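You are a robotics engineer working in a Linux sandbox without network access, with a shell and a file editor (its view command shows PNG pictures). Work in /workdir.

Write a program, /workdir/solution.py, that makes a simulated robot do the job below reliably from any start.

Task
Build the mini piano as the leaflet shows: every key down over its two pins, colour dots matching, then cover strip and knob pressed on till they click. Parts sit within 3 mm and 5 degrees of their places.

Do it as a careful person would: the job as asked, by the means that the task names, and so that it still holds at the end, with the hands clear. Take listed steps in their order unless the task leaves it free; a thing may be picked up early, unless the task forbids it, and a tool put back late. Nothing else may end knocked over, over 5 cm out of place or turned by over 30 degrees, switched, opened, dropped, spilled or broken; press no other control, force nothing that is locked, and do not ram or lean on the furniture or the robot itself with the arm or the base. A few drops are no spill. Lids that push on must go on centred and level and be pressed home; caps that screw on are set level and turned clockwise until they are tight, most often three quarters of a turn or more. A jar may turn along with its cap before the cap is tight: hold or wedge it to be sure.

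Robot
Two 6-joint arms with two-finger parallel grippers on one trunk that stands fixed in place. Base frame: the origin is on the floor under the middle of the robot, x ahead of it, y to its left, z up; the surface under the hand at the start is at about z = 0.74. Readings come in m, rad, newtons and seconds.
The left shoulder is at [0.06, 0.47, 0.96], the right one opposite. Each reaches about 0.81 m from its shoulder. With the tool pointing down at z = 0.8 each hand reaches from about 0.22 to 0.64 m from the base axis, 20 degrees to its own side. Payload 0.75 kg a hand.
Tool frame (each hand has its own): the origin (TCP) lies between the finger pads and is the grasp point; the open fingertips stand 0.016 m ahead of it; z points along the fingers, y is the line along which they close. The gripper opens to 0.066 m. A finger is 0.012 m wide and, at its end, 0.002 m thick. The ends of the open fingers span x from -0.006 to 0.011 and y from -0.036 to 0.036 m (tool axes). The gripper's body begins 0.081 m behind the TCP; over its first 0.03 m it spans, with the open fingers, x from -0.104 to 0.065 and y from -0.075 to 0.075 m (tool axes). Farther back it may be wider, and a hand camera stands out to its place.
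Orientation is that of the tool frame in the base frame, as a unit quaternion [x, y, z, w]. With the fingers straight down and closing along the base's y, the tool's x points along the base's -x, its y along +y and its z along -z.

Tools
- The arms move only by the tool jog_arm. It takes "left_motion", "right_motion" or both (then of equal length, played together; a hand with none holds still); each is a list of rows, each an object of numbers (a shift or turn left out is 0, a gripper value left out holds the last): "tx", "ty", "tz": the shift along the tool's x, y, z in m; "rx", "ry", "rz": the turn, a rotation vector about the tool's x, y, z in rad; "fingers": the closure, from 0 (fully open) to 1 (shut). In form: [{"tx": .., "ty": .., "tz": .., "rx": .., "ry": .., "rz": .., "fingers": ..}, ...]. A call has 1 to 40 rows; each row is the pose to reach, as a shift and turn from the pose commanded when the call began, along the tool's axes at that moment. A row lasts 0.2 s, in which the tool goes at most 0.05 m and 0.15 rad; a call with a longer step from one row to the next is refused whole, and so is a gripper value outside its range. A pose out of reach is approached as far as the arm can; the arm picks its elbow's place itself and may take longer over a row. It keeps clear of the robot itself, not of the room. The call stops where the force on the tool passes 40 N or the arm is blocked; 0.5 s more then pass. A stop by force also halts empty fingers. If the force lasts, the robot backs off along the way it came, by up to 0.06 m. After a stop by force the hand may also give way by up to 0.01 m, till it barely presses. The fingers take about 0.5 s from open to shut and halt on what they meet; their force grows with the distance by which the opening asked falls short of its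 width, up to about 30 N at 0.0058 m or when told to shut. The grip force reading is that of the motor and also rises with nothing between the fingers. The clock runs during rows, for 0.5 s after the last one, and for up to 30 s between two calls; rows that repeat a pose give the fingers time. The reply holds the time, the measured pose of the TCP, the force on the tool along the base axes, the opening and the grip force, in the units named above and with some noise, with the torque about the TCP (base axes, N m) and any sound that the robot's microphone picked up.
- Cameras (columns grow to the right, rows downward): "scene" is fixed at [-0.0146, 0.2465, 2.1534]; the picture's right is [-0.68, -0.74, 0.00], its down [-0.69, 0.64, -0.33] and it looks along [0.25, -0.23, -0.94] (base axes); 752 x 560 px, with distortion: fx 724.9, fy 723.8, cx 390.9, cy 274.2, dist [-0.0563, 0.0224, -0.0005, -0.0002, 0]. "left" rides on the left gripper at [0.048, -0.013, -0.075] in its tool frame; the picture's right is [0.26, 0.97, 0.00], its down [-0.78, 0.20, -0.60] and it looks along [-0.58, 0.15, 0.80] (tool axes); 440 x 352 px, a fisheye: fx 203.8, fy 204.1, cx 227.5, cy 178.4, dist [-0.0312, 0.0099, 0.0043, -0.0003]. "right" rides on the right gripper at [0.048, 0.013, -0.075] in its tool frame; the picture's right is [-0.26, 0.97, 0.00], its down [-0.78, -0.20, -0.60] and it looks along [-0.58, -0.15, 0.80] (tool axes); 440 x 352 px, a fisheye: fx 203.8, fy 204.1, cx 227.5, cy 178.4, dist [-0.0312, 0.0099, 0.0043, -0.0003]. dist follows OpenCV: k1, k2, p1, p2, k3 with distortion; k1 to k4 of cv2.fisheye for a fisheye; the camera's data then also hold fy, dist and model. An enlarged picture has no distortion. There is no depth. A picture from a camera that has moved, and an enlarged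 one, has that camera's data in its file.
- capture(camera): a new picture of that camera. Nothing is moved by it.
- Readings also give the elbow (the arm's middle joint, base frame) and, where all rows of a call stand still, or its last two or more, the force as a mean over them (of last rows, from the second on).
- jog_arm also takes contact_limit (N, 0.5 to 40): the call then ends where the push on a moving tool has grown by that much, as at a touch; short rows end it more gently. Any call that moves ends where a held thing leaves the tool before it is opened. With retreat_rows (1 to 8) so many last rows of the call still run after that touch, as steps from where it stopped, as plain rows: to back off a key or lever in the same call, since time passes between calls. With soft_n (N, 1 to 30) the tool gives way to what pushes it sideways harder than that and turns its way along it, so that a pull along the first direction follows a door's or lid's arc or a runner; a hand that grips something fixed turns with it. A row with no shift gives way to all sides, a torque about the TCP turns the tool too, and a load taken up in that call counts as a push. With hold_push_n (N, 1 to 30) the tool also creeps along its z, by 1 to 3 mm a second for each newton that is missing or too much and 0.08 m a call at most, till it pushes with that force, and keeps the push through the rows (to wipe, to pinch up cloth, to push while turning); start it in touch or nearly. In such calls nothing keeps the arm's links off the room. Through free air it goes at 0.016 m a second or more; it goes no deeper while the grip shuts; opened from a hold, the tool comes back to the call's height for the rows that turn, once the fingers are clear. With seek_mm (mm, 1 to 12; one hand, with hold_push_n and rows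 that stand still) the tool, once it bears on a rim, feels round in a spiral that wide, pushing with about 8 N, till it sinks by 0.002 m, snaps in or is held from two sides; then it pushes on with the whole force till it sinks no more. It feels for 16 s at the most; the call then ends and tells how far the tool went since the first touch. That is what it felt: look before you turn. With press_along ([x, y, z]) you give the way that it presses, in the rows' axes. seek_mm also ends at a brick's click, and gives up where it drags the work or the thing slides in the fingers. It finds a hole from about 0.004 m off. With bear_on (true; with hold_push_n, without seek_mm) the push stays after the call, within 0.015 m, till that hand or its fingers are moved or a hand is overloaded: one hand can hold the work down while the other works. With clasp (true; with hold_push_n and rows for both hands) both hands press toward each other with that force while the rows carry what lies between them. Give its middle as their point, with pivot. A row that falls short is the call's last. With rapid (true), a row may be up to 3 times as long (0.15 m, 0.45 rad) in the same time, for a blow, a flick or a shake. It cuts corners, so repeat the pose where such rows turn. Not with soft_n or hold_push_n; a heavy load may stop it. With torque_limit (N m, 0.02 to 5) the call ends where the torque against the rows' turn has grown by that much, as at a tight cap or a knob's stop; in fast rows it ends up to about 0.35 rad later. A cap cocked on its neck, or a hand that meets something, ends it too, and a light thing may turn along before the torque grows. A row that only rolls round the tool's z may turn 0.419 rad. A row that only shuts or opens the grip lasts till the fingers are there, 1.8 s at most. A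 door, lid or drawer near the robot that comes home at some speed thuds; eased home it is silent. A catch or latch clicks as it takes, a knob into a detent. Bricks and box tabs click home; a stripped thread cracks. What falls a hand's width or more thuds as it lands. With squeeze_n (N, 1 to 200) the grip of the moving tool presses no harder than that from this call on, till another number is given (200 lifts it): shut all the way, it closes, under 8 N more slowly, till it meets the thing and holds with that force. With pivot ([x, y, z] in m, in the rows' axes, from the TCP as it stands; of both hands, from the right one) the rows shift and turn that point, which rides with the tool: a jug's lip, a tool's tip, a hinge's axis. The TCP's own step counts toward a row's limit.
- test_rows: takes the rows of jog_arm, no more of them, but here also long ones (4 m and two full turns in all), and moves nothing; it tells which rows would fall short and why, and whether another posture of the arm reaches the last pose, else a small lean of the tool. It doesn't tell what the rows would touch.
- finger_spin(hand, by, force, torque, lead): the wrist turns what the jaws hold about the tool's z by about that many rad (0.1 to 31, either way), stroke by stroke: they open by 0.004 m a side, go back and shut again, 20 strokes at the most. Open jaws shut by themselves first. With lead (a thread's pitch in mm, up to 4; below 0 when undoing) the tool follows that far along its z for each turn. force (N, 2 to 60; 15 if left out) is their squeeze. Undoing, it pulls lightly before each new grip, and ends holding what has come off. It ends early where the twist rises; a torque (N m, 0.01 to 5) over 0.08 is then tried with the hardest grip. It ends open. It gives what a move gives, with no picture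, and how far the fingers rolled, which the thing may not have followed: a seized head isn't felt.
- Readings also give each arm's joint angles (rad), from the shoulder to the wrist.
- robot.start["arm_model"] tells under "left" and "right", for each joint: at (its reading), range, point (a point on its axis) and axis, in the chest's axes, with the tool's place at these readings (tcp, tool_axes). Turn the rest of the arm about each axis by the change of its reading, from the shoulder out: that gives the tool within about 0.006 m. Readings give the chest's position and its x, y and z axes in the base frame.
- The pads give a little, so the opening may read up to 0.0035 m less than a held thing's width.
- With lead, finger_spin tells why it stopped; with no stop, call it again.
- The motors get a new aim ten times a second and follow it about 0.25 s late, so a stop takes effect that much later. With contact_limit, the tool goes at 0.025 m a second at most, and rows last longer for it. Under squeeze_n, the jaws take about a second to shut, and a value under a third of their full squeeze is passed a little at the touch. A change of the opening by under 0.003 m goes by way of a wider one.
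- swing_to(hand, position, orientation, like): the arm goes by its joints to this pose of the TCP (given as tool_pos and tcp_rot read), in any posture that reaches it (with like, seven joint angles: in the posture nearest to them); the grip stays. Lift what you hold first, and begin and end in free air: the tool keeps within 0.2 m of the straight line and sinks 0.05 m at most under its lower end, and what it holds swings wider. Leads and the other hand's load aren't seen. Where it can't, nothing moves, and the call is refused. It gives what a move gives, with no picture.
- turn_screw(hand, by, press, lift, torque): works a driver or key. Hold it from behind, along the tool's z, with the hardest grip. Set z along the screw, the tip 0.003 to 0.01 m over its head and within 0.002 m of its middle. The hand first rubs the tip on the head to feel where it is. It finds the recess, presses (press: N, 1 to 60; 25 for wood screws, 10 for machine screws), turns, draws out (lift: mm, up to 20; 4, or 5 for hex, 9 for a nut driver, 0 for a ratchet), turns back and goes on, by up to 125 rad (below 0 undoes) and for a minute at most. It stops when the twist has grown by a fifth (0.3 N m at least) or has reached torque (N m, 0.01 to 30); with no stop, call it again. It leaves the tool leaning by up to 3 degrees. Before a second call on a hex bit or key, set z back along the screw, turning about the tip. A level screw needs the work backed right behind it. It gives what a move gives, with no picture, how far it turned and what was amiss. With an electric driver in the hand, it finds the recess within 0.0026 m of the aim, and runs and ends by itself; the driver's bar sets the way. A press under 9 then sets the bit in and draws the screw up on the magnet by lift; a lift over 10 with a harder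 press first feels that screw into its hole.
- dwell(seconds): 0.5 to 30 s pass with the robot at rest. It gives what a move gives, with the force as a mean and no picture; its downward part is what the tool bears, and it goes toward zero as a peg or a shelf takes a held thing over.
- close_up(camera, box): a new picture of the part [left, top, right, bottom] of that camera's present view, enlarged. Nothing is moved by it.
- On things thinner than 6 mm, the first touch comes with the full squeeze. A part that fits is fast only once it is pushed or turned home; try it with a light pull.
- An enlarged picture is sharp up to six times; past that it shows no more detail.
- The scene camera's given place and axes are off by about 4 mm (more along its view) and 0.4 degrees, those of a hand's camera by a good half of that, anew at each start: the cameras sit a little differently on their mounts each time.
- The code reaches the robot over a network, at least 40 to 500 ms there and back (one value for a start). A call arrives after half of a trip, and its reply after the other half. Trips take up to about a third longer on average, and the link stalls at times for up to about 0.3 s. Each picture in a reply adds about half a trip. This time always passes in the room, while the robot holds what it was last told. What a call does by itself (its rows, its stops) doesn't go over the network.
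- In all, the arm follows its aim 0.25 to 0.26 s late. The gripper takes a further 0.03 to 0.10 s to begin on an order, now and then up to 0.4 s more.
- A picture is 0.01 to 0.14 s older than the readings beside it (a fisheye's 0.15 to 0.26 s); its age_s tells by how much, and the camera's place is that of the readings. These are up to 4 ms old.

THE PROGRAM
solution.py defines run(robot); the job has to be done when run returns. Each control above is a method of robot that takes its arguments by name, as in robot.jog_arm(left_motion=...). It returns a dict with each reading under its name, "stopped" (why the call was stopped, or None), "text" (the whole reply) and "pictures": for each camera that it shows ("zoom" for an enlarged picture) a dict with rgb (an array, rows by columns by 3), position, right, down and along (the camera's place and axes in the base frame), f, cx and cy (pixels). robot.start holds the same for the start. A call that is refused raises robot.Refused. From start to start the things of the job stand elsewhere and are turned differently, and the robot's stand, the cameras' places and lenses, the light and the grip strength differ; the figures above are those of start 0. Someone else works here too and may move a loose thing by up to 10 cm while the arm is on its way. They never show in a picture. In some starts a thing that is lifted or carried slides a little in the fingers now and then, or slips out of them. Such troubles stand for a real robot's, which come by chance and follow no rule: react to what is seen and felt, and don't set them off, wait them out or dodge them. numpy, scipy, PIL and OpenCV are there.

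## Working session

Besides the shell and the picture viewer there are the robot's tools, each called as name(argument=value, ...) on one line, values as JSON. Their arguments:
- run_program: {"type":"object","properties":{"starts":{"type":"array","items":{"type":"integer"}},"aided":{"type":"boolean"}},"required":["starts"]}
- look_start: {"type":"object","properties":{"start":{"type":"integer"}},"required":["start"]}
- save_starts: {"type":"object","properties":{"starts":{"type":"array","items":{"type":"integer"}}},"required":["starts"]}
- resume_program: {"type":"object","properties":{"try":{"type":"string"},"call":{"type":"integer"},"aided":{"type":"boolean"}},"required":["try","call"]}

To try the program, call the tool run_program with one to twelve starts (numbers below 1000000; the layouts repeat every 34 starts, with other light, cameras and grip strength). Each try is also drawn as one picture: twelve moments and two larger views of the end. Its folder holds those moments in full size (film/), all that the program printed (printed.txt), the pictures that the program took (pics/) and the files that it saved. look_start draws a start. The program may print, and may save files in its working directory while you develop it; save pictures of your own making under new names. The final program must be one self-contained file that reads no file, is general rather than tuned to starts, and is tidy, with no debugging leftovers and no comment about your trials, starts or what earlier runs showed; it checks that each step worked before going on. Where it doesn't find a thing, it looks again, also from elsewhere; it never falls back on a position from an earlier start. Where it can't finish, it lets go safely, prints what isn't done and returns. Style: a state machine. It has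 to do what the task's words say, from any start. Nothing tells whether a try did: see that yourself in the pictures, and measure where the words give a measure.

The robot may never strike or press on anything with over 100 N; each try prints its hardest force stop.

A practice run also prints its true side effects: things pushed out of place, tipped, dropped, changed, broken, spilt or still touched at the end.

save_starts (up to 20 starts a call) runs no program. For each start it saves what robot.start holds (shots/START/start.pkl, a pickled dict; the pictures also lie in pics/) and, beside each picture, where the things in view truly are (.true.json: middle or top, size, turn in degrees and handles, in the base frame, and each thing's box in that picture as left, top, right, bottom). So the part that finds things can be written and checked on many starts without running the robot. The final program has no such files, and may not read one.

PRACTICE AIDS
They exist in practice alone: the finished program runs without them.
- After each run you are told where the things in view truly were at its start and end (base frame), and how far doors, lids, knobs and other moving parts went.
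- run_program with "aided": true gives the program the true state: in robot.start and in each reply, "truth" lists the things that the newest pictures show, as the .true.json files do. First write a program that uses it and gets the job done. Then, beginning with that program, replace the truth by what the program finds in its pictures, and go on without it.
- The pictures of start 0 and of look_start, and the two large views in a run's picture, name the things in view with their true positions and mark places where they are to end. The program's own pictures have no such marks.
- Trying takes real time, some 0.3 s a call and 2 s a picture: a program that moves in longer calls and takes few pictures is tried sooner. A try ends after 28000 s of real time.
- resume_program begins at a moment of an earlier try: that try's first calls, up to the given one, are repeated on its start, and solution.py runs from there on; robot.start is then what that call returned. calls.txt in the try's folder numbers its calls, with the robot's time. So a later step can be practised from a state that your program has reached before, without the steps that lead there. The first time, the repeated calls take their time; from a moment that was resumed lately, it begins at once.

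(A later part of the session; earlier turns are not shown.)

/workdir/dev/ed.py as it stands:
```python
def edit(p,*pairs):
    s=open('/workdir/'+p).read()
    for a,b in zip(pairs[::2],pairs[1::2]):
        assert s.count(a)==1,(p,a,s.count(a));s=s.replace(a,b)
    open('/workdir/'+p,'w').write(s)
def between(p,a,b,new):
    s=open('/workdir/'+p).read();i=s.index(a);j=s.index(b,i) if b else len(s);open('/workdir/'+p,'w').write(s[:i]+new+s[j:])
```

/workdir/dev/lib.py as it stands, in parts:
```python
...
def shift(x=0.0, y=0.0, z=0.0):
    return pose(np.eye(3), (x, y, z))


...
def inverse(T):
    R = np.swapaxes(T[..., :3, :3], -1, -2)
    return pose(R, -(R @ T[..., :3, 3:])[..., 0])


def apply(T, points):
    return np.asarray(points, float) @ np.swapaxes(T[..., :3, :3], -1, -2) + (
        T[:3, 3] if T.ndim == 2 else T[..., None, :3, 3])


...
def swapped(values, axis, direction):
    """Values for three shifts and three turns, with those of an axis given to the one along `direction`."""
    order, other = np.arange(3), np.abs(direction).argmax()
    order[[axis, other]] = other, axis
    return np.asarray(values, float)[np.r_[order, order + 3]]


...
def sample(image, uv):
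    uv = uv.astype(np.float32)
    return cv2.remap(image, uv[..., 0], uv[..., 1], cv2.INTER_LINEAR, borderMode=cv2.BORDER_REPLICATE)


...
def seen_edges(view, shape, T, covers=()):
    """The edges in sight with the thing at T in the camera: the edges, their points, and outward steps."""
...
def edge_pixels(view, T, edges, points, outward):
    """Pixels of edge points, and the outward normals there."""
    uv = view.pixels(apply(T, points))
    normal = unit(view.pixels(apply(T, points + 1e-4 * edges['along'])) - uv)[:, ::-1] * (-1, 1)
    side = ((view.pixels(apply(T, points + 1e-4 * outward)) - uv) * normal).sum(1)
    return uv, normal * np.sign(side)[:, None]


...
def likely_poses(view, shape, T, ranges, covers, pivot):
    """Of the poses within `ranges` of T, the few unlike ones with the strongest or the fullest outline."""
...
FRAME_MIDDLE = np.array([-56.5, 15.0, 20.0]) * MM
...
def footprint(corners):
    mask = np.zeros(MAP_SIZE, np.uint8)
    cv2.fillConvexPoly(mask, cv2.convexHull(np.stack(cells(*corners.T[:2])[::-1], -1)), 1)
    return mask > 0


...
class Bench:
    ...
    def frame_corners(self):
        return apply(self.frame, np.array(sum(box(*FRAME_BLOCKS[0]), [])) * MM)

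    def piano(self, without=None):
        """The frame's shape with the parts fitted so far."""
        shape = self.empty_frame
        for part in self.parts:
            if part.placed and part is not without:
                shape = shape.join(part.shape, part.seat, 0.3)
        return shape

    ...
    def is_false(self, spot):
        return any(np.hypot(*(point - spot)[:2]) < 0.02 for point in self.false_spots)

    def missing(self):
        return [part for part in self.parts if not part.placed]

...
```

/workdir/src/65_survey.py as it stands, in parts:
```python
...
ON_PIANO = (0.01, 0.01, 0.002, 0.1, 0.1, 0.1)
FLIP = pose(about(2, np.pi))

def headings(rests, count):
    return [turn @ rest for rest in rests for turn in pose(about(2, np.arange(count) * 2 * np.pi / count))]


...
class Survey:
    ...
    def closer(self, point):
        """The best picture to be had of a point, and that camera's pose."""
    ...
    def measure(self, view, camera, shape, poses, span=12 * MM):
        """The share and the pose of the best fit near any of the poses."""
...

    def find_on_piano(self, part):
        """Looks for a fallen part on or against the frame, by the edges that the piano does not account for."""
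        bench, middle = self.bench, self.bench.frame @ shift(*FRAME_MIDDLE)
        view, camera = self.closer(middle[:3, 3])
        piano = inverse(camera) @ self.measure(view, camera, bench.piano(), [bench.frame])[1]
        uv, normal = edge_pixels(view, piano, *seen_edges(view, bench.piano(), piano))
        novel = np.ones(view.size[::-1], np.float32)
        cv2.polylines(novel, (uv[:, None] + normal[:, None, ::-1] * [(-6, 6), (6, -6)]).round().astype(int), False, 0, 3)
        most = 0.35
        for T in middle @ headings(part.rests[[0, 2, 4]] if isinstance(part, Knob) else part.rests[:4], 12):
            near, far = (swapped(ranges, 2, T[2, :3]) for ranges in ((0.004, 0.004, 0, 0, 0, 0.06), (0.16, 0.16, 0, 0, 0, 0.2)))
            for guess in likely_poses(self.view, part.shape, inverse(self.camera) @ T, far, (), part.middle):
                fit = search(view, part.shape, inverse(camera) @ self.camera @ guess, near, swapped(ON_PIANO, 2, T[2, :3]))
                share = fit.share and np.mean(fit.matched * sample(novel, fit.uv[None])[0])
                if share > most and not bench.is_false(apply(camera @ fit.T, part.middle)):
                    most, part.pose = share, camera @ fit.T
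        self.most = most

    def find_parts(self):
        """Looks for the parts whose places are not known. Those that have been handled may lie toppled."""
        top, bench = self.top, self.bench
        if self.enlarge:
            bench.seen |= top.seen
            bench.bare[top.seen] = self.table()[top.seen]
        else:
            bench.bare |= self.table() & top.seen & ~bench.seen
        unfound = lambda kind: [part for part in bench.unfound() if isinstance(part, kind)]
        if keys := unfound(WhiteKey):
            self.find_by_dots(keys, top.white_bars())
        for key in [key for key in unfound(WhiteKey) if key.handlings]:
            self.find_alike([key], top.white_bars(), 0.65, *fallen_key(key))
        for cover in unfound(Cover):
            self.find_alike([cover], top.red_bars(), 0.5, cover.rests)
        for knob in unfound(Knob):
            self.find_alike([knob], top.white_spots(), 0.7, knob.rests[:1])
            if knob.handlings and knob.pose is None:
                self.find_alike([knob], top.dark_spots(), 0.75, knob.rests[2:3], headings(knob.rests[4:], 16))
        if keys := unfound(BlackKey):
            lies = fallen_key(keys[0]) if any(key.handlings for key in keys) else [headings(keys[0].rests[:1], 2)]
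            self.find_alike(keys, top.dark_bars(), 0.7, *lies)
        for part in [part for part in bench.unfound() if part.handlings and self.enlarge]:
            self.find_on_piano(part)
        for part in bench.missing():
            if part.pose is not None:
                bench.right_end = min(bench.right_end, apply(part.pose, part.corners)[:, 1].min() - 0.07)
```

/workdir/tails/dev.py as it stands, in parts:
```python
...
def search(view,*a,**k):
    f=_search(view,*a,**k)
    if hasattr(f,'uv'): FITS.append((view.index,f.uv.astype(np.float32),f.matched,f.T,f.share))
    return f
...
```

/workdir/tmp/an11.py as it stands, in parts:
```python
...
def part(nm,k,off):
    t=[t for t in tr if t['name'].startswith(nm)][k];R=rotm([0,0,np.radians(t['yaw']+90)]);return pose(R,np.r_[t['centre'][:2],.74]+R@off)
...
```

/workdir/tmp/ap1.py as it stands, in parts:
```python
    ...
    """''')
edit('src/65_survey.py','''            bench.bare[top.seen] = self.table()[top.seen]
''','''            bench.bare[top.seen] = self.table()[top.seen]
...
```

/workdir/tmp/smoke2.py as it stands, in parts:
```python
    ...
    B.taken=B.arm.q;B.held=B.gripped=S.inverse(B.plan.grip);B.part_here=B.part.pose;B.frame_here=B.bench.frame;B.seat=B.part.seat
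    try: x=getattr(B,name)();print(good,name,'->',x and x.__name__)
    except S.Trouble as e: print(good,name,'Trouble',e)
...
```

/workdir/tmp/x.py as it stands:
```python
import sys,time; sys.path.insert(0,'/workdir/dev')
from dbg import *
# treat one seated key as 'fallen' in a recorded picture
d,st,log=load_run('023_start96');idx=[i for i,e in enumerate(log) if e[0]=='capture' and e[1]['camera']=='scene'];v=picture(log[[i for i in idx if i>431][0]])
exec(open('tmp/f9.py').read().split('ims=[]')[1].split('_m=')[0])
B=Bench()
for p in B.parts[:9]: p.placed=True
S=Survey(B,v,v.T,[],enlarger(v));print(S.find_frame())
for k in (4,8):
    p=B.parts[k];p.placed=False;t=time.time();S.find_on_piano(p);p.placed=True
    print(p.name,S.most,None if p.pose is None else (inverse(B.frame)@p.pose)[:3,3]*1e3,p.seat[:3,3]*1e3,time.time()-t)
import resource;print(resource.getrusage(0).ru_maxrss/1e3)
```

```bash
cd /workdir; cat src/50_arm.py src/45_finder.py
```

```text
# ---------------------------------------------------------------- arms

JOINTS = [0, 1, 3, 4, 5, 6]
UPPER_ARM = np.array([0.0595, 0.0, 0.3])
FOREARM = np.array([0.0, 0.0, 0.3])
WRIST_TO_TCP = 0.1998
TCP_TO_TIP = shift(0.002, 0.0, 0.016)
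FULL_OPENING = 0.066
JOINT_STEP = np.array([0.08, 0.05, 0.06, 0.14, 0.14, 0.14])
JOINT_SCATTER = np.array([1.2, 3.0, 4.0, 2.0, 3.0, 2.5]) * 1e-3
MOST_STALL, MOST_MISS = 0.016, 0.025
ROW_NAMES = ('tx', 'ty', 'tz', 'rx', 'ry', 'rz')


def forward(q):
    """TCP poses relative to the shoulder."""
    q = np.moveaxis(np.asarray(q, float), -1, 0)
    upper = about(2, q[0]) @ about(1, q[1])
    fore = upper @ about(1, q[2])
    R = fore @ about(2, q[3]) @ about(1, q[4]) @ about(2, q[5])
    return pose(R, upper @ UPPER_ARM + fore @ FOREARM + R[..., 2] * WRIST_TO_TCP)


def backward(T):
    """Elbow-up joint angles for TCP poses relative to the shoulder; nan out of reach."""
    x, y, z = np.moveaxis(T[..., :3, 3] - T[..., :3, 2] * WRIST_TO_TCP, -1, 0)
    a, b, crank = np.linalg.norm(UPPER_ARM), FOREARM[2], np.arctan2(UPPER_ARM[0], UPPER_ARM[2])
    with np.errstate(invalid='ignore'):
        bend = np.arccos((x * x + y * y + z * z - a * a - b * b) / (2 * a * b))
    q0 = np.arctan2(y, x)
    q1 = np.arctan2(np.hypot(x, y), z) - np.arctan2(b * np.sin(bend), a + b * np.cos(bend)) - crank
    q2 = bend + crank
    W = about(1, -q1 - q2) @ about(2, -q0) @ T[..., :3, :3]
    return np.stack([q0, q1, q2, np.arctan2(W[..., 1, 2], W[..., 0, 2]),
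                     np.arccos(np.clip(W[..., 2, 2], -1, 1)),
                     np.arctan2(W[..., 2, 1], -W[..., 2, 0])], -1)


def route(start, end, pace):
    """Postures, one a row, that take the TCP round the shoulder at an even rate of climb."""
    def at(share):
        q = start + (end - start) * share[:, None]
        T = forward(q)
        polar = np.array([(np.hypot(x, y), np.arctan2(y, x), z) for x, y, z in forward([start, end])[:, :3, 3]])
        radius, angle, z = (polar[0] + (polar[1] - polar[0]) * share[:, None]).T
        T[:, :3, 3] = np.c_[radius * np.cos(angle), radius * np.sin(angle), z]
        change = wrap(backward(T) - q)
        return q + change if np.all(np.abs(change) < 0.6) else q

    share = np.linspace(0, 1, 17)
    q = at(share)
    T = forward(q)
    steps = np.array([twist_between(a, b) for a, b in zip(T, T[1:])])
    rows = np.max([np.abs(np.diff(q, axis=0) / JOINT_STEP).max(1),
                   np.linalg.norm(steps[:, :3], axis=1) / pace,
                   np.linalg.norm(steps[:, 3:], axis=1) / 0.12], 0)
    rows = np.r_[0, np.cumsum(rows + 1e-9)]
    count = int(rows[-1]) + 2
    ease = np.minimum(1, 0.55 * np.minimum(np.arange(1, count + 1), np.arange(count, 0, -1)))
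    return at(np.interp(np.r_[0, np.cumsum(ease)] / ease.sum() * rows[-1], rows, share))


def joint_play(q):
    """Sag of the soft joints under gravity, and half the width of their dead band."""
    reach = np.hypot(*forward(q)[:2, 3])
    fore = reach - (about(1, q[1]) @ UPPER_ARM)[0]
    sag = np.array([0, 2 + 44 * reach, 13 - 28 * fore, 0, 0, 0])
    band = np.array([2.4, 9 + 24 * reach, 1 + 28 * fore, 3, 4.5, 4.5])
    return sag * 1e-3, band * 1e-3


class Arm:
    """One arm. Its poses are those of the point between the fingertips.

    `errors` holds what the readings are off by: six joint angles and the shoulder's place.
    `refused` lists the poses that the robot would not go to.
    """

    def __init__(self, robot, side):
        self.robot, self.side = robot, side
        model = robot.start['arm_model'][side]
        mirror = np.sign(model['axis'][0][2])
        self.signs = np.array([mirror, 1, 1, mirror, 1, mirror])
        chest = pose(np.array(robot.start['chest axes']).T, robot.start['chest position'])
        self.shoulder = chest @ shift(*model['point'][1])
        self.limits = np.array(model['range'])[JOINTS]
        tcp = self.shoulder @ forward(np.array(model['at'])[JOINTS] * self.signs)
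        self.mount = inverse(tcp @ TCP_TO_TIP) @ View(robot.start['pictures'][side]).T
        self.errors = np.zeros(9)
        self.doubt = np.diag([0.025, 0.02, 0.02, 0.05, 0.04, 0.05, 0.008, 0.008, 0.004]) ** 2
        self.extra_lag, self.stall = np.zeros((3, 6)), np.zeros(6)
        self.read(robot.start)
        self.command, self.command_known = self.q.copy(), False
        self.calibrated = self.clicked = False
        self.refused = []

    def read(self, reply):
        self.reply = reply
        self.q = np.array(reply[self.side + '_joint angles'])[JOINTS] * self.signs
        self.opening = reply[self.side + '_grip_width']

    def tip(self, q=None, errors=None):
        q = self.q if q is None else q
        errors = self.errors if errors is None else errors
        return shift(*errors[6:]) @ self.shoulder @ forward(q + errors[:6]) @ TCP_TO_TIP

    def camera(self):
        return self.tip() @ self.mount

    def solve(self, T):
        base = shift(*self.errors[6:]) @ self.shoulder
        return wrap(backward(inverse(base) @ T @ inverse(TCP_TO_TIP)) - self.errors[:6])

    def allows(self, q, reserve=0.0):
        """Whether postures keep off the joints' ends, the straight elbow and the straight wrist."""
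        margin = reserve * np.array([0.03, 0.015, 0.06, 0.03, 0.04, 0.06])
        low = np.maximum(self.limits[:, 0] + 0.01, [-1.6, -9, 0.36, -1.7, 0.2, -9])
        high = np.minimum(self.limits[:, 1] - 0.01, [1.6, 9, 2.8, 1.7, 9, 9])
        return np.all((q > low + margin) & (q < high - margin), -1)

    def look(self):
        return View(self.robot.capture(camera=self.side)['pictures'][self.side])

    def finger_solids(self):
        return finger_shape(self.opening).solids_at(inverse(self.mount))

    def link_solids(self):
        """Solids that hold the whole arm."""
        upper = about(2, self.q[0]) @ about(1, self.q[1])
        elbow, tip = upper @ UPPER_ARM, inverse(self.shoulder) @ self.tip()
        wrist, cube = apply(tip, (0, 0, -0.21)), grid(*[(-0.055, 0.055)] * 3)
        shape = Shape()
        for a, b in ((-0.12 * UP, 0 * UP), (0 * UP, elbow), (elbow, wrist)):
            shape.solid(np.r_[a + cube, b + cube] / MM)
        shape.solid(apply(tip, hand_points(FULL_OPENING) * 1.1) / MM)
        return shape.solids_at(self.shoulder)

    def find_fingertips(self, views):
        """Corrects the camera's place on the hand. The dark fingers stand out in the brightest of many views."""
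        blend = View({**views[0].picture, 'rgb': np.max([view.rgb for view in views], 0)})
        fit = search(blend, fingertip_shape(self.opening), inverse(self.mount), (0.005, 0.005, 0.007, 0, 0, 0),
                     [0.004] * 3 + [0.002] * 3, reaches=(3, 2, 2))
        if fit.share > 0.7:
            self.mount = inverse(fit.T)
        return fit.share > 0.7

    def calibrate(self, q, fit, true_pose, slack):
        """Corrects `errors` by a fit, made in posture q, of something whose pose is known to within `slack`."""
        noise = np.linalg.inv(fit.information + np.eye(6)) + np.diag(slack) ** 2
        miss = lambda errors: twist_between(true_pose, self.tip(q, errors) @ self.mount @ fit.T)
        errors = self.errors
        for _ in range(3):
            J = np.stack([miss(errors + step) - miss(errors - step) for step in np.eye(9) * 1e-4], 1) / 2e-4
            gain = self.doubt @ J.T @ np.linalg.inv(J @ self.doubt @ J.T + noise)
            errors = self.errors - gain @ (miss(errors) + J @ (self.errors - errors))
        self.errors, self.doubt = errors, self.doubt - gain @ J @ self.doubt

    def send(self, commands, opening=None, **options):
        """Plays joint commands, one a row."""
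        gap = twist_between(forward(self.command), forward(commands[0])).reshape(2, 3)
        extra = int(np.max(np.linalg.norm(gap, axis=1) / (0.045, 0.14)))
        commands = [*np.linspace(self.command, commands[0], 2 * extra + 2)[1:-1], *commands]
        for first in range(0, len(commands), 40):
            some, origin = commands[first:first + 40], forward(self.command)
            rows = [dict(zip(ROW_NAMES, twist_between(origin, T).tolist())) for T in forward(some)]
            if opening is not None:
                rows[0]['fingers'] = float(np.clip(1 - opening / FULL_OPENING, 0, 1))
            self.read(self.robot.jog_arm(**{self.side + '_motion': rows}, **options))
            self.command = np.array(some[-1])
            self.clicked |= 'snap' in self.reply['text']
            short = 'short by' in self.reply['text']
            if short:
                self.refused.append(forward(commands[-1]))
            if short or self.reply['stopped']:
                self.command, self.command_known = self.q.copy(), False
                raise Trouble('the %s arm was stopped: %s' % (self.side, self.reply['stopped'] or 'out of reach'))

    def set_fingers(self, opening, **options):
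        self.send([self.command], opening, **options)

    def settle_command(self):
        """An absolute order, in free air, after which the commanded pose is known."""
        q = self.q - joint_play(self.q)[0]
        T = self.shoulder @ forward(q)
        self.read(self.robot.swing_to(hand=self.side, position=T[:3, 3].tolist(),
                                      orientation=Rotation.from_matrix(T[:3, :3]).as_quat().tolist(),
                                      like=np.insert(q * self.signs, 2, 0).tolist()))
        self.command, self.command_known = q, not self.reply['stopped']

    def move_joints(self, goal, pace=0.04, exact=True, free=True, insist=False, opening=None):
        """Moves with each joint's command led by its sag and dead band, and ends inside the band.

        In `free` air, or past the goal, what it misses the goal by is learnt for the next moves.
        To `insist` is to lead a joint further by what it has just stalled short.
        """
        if free and not self.command_known:
            self.settle_command()
        path = route(self.q, goal, pace)
        ways = np.sign(np.gradient(path, axis=0)).astype(int) * (np.ptp(path, axis=0) > 0.8e-3)
        lead = insist * self.stall * (np.sign(self.stall) == ways[-1]) * np.exp(-np.abs(goal - self.q) / 0.06)
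        joints, commands = np.arange(6), []
        for q, way in zip(path, ways):
            sag, band = joint_play(q)
            commands.append(q - sag + way * band - self.extra_lag[way, joints] + lead)
        if exact:
            commands += [commands[-1]] * 2 + [goal - sag - self.extra_lag[0]]
        self.send(commands, opening)
        short = (goal - self.q) * way
        stall = way * np.clip(np.abs(lead) + np.maximum(0.35 * short, short - 2.5e-3), 0, MOST_STALL)
        self.stall = np.where(way == 0, self.stall, stall)
        wanted, missed = ((forward(a) - forward(b))[:3, 3] for a, b in ((goal, path[0]), (self.q, goal)))
        if exact and free and np.linalg.norm(missed) > MOST_MISS:
            raise Trouble('the %s arm does not get to where it is sent' % self.side)
        if exact and (free or wanted @ missed > 0):
            miss = (self.q - goal - lead) * (np.abs(goal - path[0]) > 3e-3) * np.abs(way)
            self.extra_lag += 0.15 * np.clip(miss, -8e-3, 8e-3)
            self.extra_lag[way, joints] += 0.2 * np.clip(miss, -8e-3, 8e-3) + 0.4 * way * np.clip(way * miss - 5e-3, 0, 0.012)

    def posture(self, T):
        q = self.solve(T)
        if not self.allows(q):
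            raise Trouble('a pose is out of the %s arm\'s reach' % self.side)
        return q

    def move(self, T, **how):
        self.move_joints(self.posture(T), **how)

    def trim(self, T, points, **how):
        """Brings points of the hand to where T has them by few joints, as each that moves adds scatter."""
        goal = self.posture(T)
        place = lambda tip: np.r_[(apply(tip, points) * (1, 1, 0.4)).ravel() / np.sqrt(len(points)),
                                  0.025 * twist_between(T, tip)[3:]]
        J = np.stack([place(self.tip(goal + step)) - place(T) for step in np.eye(6) * 1e-4], 1) / 1e-4
        choices = []
        for moving in grid(*[(False, True)] * 6):
            off = (self.q - goal) * ~moving
            off[moving] = -np.linalg.pinv(J[:, moving]) @ J @ off
            choices.append((np.sum((J @ off) ** 2) + np.sum((J * JOINT_SCATTER * moving) ** 2) / 2, off))
        q = goal + min(choices, key=lambda choice: choice[0])[1]
        self.move_joints(q if self.allows(q) else goal, **how)

    def raised(self, q, height):
        """A posture that much higher, drawn in toward the shoulder as far as that takes."""
        T = self.tip(q)
        inward = unit((self.shoulder[:3, 3] - T[:3, 3]) * (1, 1, 0))
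        for back in (0, 0.15, 0.4, 1):
            higher = self.solve(shift(*(UP + back * inward) * height) @ T)
            if self.allows(higher) and np.abs(higher - q).max() < 1:
                return higher
        return q - (0, height / 0.45, 0, 0, 0, 0)
# ---------------------------------------------------------------- finding things on the table

CELL = 2.5 * MM
MAP_CORNER = np.array([0.1, -0.85])
MAP_SIZE = (320, 600)
MAP_XY = MAP_CORNER + CELL * np.moveaxis(np.indices(MAP_SIZE), 0, -1)
HALF_TURNS = np.arange(24) * np.pi / 24


def stamp(rectangles, yaw):
    """A kernel that averages over rectangles, given in millimetres, turned by yaw."""
    half = int(max(np.hypot(max(-x0, x1), max(-y0, y1)) for x0, x1, y0, y1 in rectangles) * MM / CELL) + 1
    x, y = np.tensordot(about(2, -yaw)[:2, :2], np.mgrid[-half:half + 1, -half:half + 1] * CELL / MM, 1)
    inside = lambda v, low, high: np.clip(np.minimum(v - low, high - v) * MM / CELL + 0.5, 0, 1)
    kernel = sum(inside(x, x0, x1) * inside(y, y0, y1) for x0, x1, y0, y1 in rectangles)
    return (kernel / kernel.sum()).astype(np.float32)


def bar_pattern(length, width, gap):
    """A bar, and the four sides of a border round it."""
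    x, y = length / 2, width / 2
    return ([(-x, x, -y, y)], [(-x, x, y + gap, y + gap + 7)], [(-x, x, -y - gap - 7, -y - gap)],
            [(x + gap, x + gap + 10, -y, y)], [(-x - gap - 10, -x - gap, -y, y)])


def peaks(feature, pattern, yaws, least, apart):
    """Poses, best first, at which a feature fills the pattern's first region and none of its others."""
    best, heading = np.zeros(MAP_SIZE, np.float32), np.zeros(MAP_SIZE)
    for yaw in yaws:
        inside, *around = (cv2.filter2D(feature, -1, stamp(region, yaw)) for region in pattern)
        score = inside - np.max(around, 0) / 2 - np.mean(around, 0)
        heading[score > best] = yaw
        best = np.maximum(best, score)
    while best.max() > least:
        cell = np.unravel_index(best.argmax(), MAP_SIZE)
        T = upright(*MAP_XY[cell], heading[cell])
        yield T
        best[np.all(np.abs((MAP_XY - T[:2, 3]) @ T[:2, :2]) < np.array(apart) * MM, -1)] = 0


class TopView:
    """A picture laid out flat at some height, and compared with the table's own colour."""

    def __init__(self, view, camera, height, covers=()):
        points = apply(inverse(camera), np.dstack([MAP_XY, np.full(MAP_SIZE, TABLE_Z + height)]))
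        uv = view.pixels(points)
        steep = camera[2, 3] - TABLE_Z > 0.4 * np.linalg.norm(points, axis=-1)
        self.seen = view.shows(uv) & (points[..., 2] > 0) & steep
        self.seen[self.seen] = ~hidden(points[self.seen], np.zeros(3), covers)
        logs = np.log(sample(view.rgb.astype(np.float32), uv) + 8)
        middle = self.seen & (np.abs(MAP_XY - (0.42, -0.15)) < (0.2, 0.45)).all(-1)
        ground = np.median(logs[middle if middle.any() else self.seen], 0)
        for tolerance in (0.3, 0.2, 0.15):
            self.compare(logs - ground)
            weight = (self.seen & (np.abs(self.light) < tolerance) & (self.tint < 0.1))[..., None] + 1e-3
            blurred = cv2.GaussianBlur(np.dstack([np.where(weight > 1, logs, ground) * weight, weight])[::4, ::4],
                                       (0, 0), 5)
            ground = cv2.resize(blurred[..., :3] / blurred[..., 3:], MAP_SIZE[::-1])
        self.compare(logs - ground)
        self.bare = self.seen & (np.abs(self.light + 0.05) < 0.25) & (self.tint < 0.12)

    def compare(self, change):
        self.light = change.mean(-1)
        self.tint = np.linalg.norm(change - self.light[..., None], axis=-1)
        self.redness = change[..., 0] - change[..., 1:].mean(-1)

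    def ramp(self, value, low, high):
        return (np.clip((value - low) / (high - low), 0, 1) * self.seen).astype(np.float32)

    def white(self):
        return self.ramp(self.light, 0.15, 0.45)

    def dark(self):
        return self.ramp(-self.light, 0.08, 0.5) * self.ramp(-self.tint, -0.4, -0.2)

    def red(self):
        return self.ramp(self.redness, 0.3, 0.7)

    # What parts look like, as `peaks` takes it.

    def white_bars(self):
        white, dots = self.white() * self.ramp(-self.tint, -0.4, -0.25), self.ramp(self.tint, 0.2, 0.4)
        return np.maximum(white, dots * (1 - self.red())), bar_pattern(126, 11, 14), HALF_TURNS, 0.4, (100, 16)

    def dark_bars(self):
        return self.dark(), bar_pattern(88, 12, 14), HALF_TURNS, 0.12, (75, 20)

    def red_bars(self):
        return self.red(), bar_pattern(216, 30, 14), HALF_TURNS, 0.3, (150, 40)

    def white_spots(self):
        return self.white(), bar_pattern(9, 9, 8), [0], 0.3, (20, 20)

    def dark_spots(self):
        return self.dark(), bar_pattern(12, 12, 14), [0], 0.3, (25, 25)


def read_dot(view, bar):
    """Which key a white bar in the camera is, and where its dot lies along the bar's axes."""
    patch = grid(np.arange(-76, 77, 1.5), np.arange(-13.5, 14, 1.5), [KEY_HEIGHT]) * MM
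    rgb = sample(view.smooth, view.pixels(apply(bar, patch))[None])[0]
    rgb /= np.median(rgb[np.argsort(-rgb.min(1))[:300]], 0) + 1
    chroma = rgb - rgb.mean(1, keepdims=True)
    vivid = np.argsort(-np.linalg.norm(chroma, axis=1))[:45]
    colour = np.median(rgb[vivid], 0)
    dots = np.array(list(DOTS.values())) / KEY_WHITE
    hue = unit(dots - dots.mean(1, keepdims=True)) - unit(colour - colour.mean())
    unlike = np.linalg.norm(hue, axis=1) + 0.5 * np.linalg.norm(dots - colour, axis=1)
    index = unlike.argmin() if np.ptp(colour) > 0.15 else None
    return index, np.median(patch[vivid], 0)
```

```bash
cd /workdir; cat > tmp/e.py <<'EOF'
import sys; sys.path.insert(0,'/workdir/dev')
from ed import *
between('src/65_survey.py','    def find_on_piano(self, part):','    def find_parts(self):','''    def unexplained(self, view, camera):
        """A mask of the picture that leaves out the edges of all things whose places are known."""
        bench, mask = self.bench, np.ones(view.size[::-1], np.float32)
        for shape, T in [(bench.piano(), bench.frame)] + [(part.shape, part.pose) for part in bench.missing()]:
            if T is not None:
                T = inverse(camera) @ self.measure(view, camera, shape, [T])[1]
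                uv, normal = edge_pixels(view, T, *seen_edges(view, shape, T))
                strokes = uv[:, None] + normal[:, None, ::-1] * [(-6, 6), (6, -6)]
                cv2.polylines(mask, list(strokes.round().astype(np.int32)), False, 0, 3)
        return mask

    def find_on_piano(self, part):
        """Looks for a fallen part on or against the frame, by the edges that nothing else accounts for."""
        bench, middle = self.bench, self.bench.frame @ shift(*FRAME_MIDDLE)
        view, camera = self.closer(middle[:3, 3])
        novel, on_frame, most = self.unexplained(view, camera), footprint(bench.frame_corners()), 0.35
        for T in middle @ headings(part.rests[[0, 2, 4]] if isinstance(part, Knob) else part.rests[:4], 12):
            far, near, spread = (swapped(ranges, 2, T[2, :3]) for ranges in (OVER_PIANO, CLOSE_BY, ON_PIANO))
            for guess in likely_poses(self.view, part.shape, inverse(self.camera) @ T, far, (), part.middle):
                guess = self.camera @ guess
                if (footprint(apply(guess, part.corners)) & on_frame).any():
                    fit = search(view, part.shape, inverse(camera) @ guess, near, spread)
                    share = fit.share and np.mean(fit.matched * sample(novel, fit.uv[None])[0])
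                    if share > most and not bench.is_false(apply(camera @ fit.T, part.middle)):
                        most, part.pose = share, camera @ fit.T
        self.most = most

''')
edit('src/65_survey.py','FLIP = pose','OVER_PIANO, CLOSE_BY = (0.16, 0.16, 0, 0, 0, 0.2), (0.004, 0.004, 0, 0, 0, 0.06)\nFLIP = pose')
edit('tmp/smoke2.py',"    try: x=getattr","    B.fallen=[B.part] if name=='inspect' else []\n    try: x=getattr")
EOF
python3 tmp/e.py; cat build.py; python3 build.py tails/dev.py; OMP_NUM_THREADS=1 python3 tmp/x.py
```

```text
import sys,glob
parts=[open(f).read().strip('\n') for f in sorted(glob.glob('/workdir/src/*.py'))]
text='\n\n\n'.join(parts)+'\n'
open('/workdir/dev/lib.py','w').write(text)
for t in sys.argv[1:]: text+='\n\n'+open(t).read()
open('/workdir/solution.py','w').write(text)
compile(text,'solution.py','exec')
True
black key 0.6064338 [-134.2    7.5   44.7] [  0.  -50.4  19.6] 15.67894196510315
green key 0.5 [ -30.7 -208.2    9. ] [ 0.  16.8 19.6] 15.245370864868164
201.26
```

```bash
cd /workdir; export OMP_NUM_THREADS=1; (timeout 500 python3 tmp/smoke.py 019_start4 200 | tail -5; grep -c CRASH tmp/smoke/trace.txt) ; timeout 400 python3 tmp/smoke2.py inspect grasp drag set_down put_back check_spot line_up find_frame_again lower press release check_seat recover finish 2>&1 | tail -50
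```

```text
smoke done
0
True inspect -> choose
True grasp Trouble the fingers do not get down round the black key
True drag -> check_spot
True set_down -> check_spot
True put_back -> check_spot
True check_spot -> choose
True line_up -> lower
True find_frame_again -> line_up
True lower Trouble the black key does not go over its pins
True press Trouble the black key does not click
True release -> check_seat
True check_seat -> choose
True recover -> set_down
True finish -> None
False inspect -> choose
False grasp Trouble the black key is not under the hand
False drag Trouble the black key is not under the hand
False set_down -> check_spot
False put_back -> check_spot
False check_spot -> survey
False line_up -> set_down
False find_frame_again -> set_down
False lower Trouble the black key is not to be seen in the fingers
False press Trouble the black key does not click
False release -> check_seat
The black key is not down on its seat.
False check_seat -> survey
False recover -> set_down
False finish -> None
```

```bash
cd /workdir; python3 build.py tails/dev.py; rm -rf src_run025; cp -r src src_run025; df -h /workdir | tail -1
```

```text
/dev/vda        252G  2.5G   79G   4% /
```

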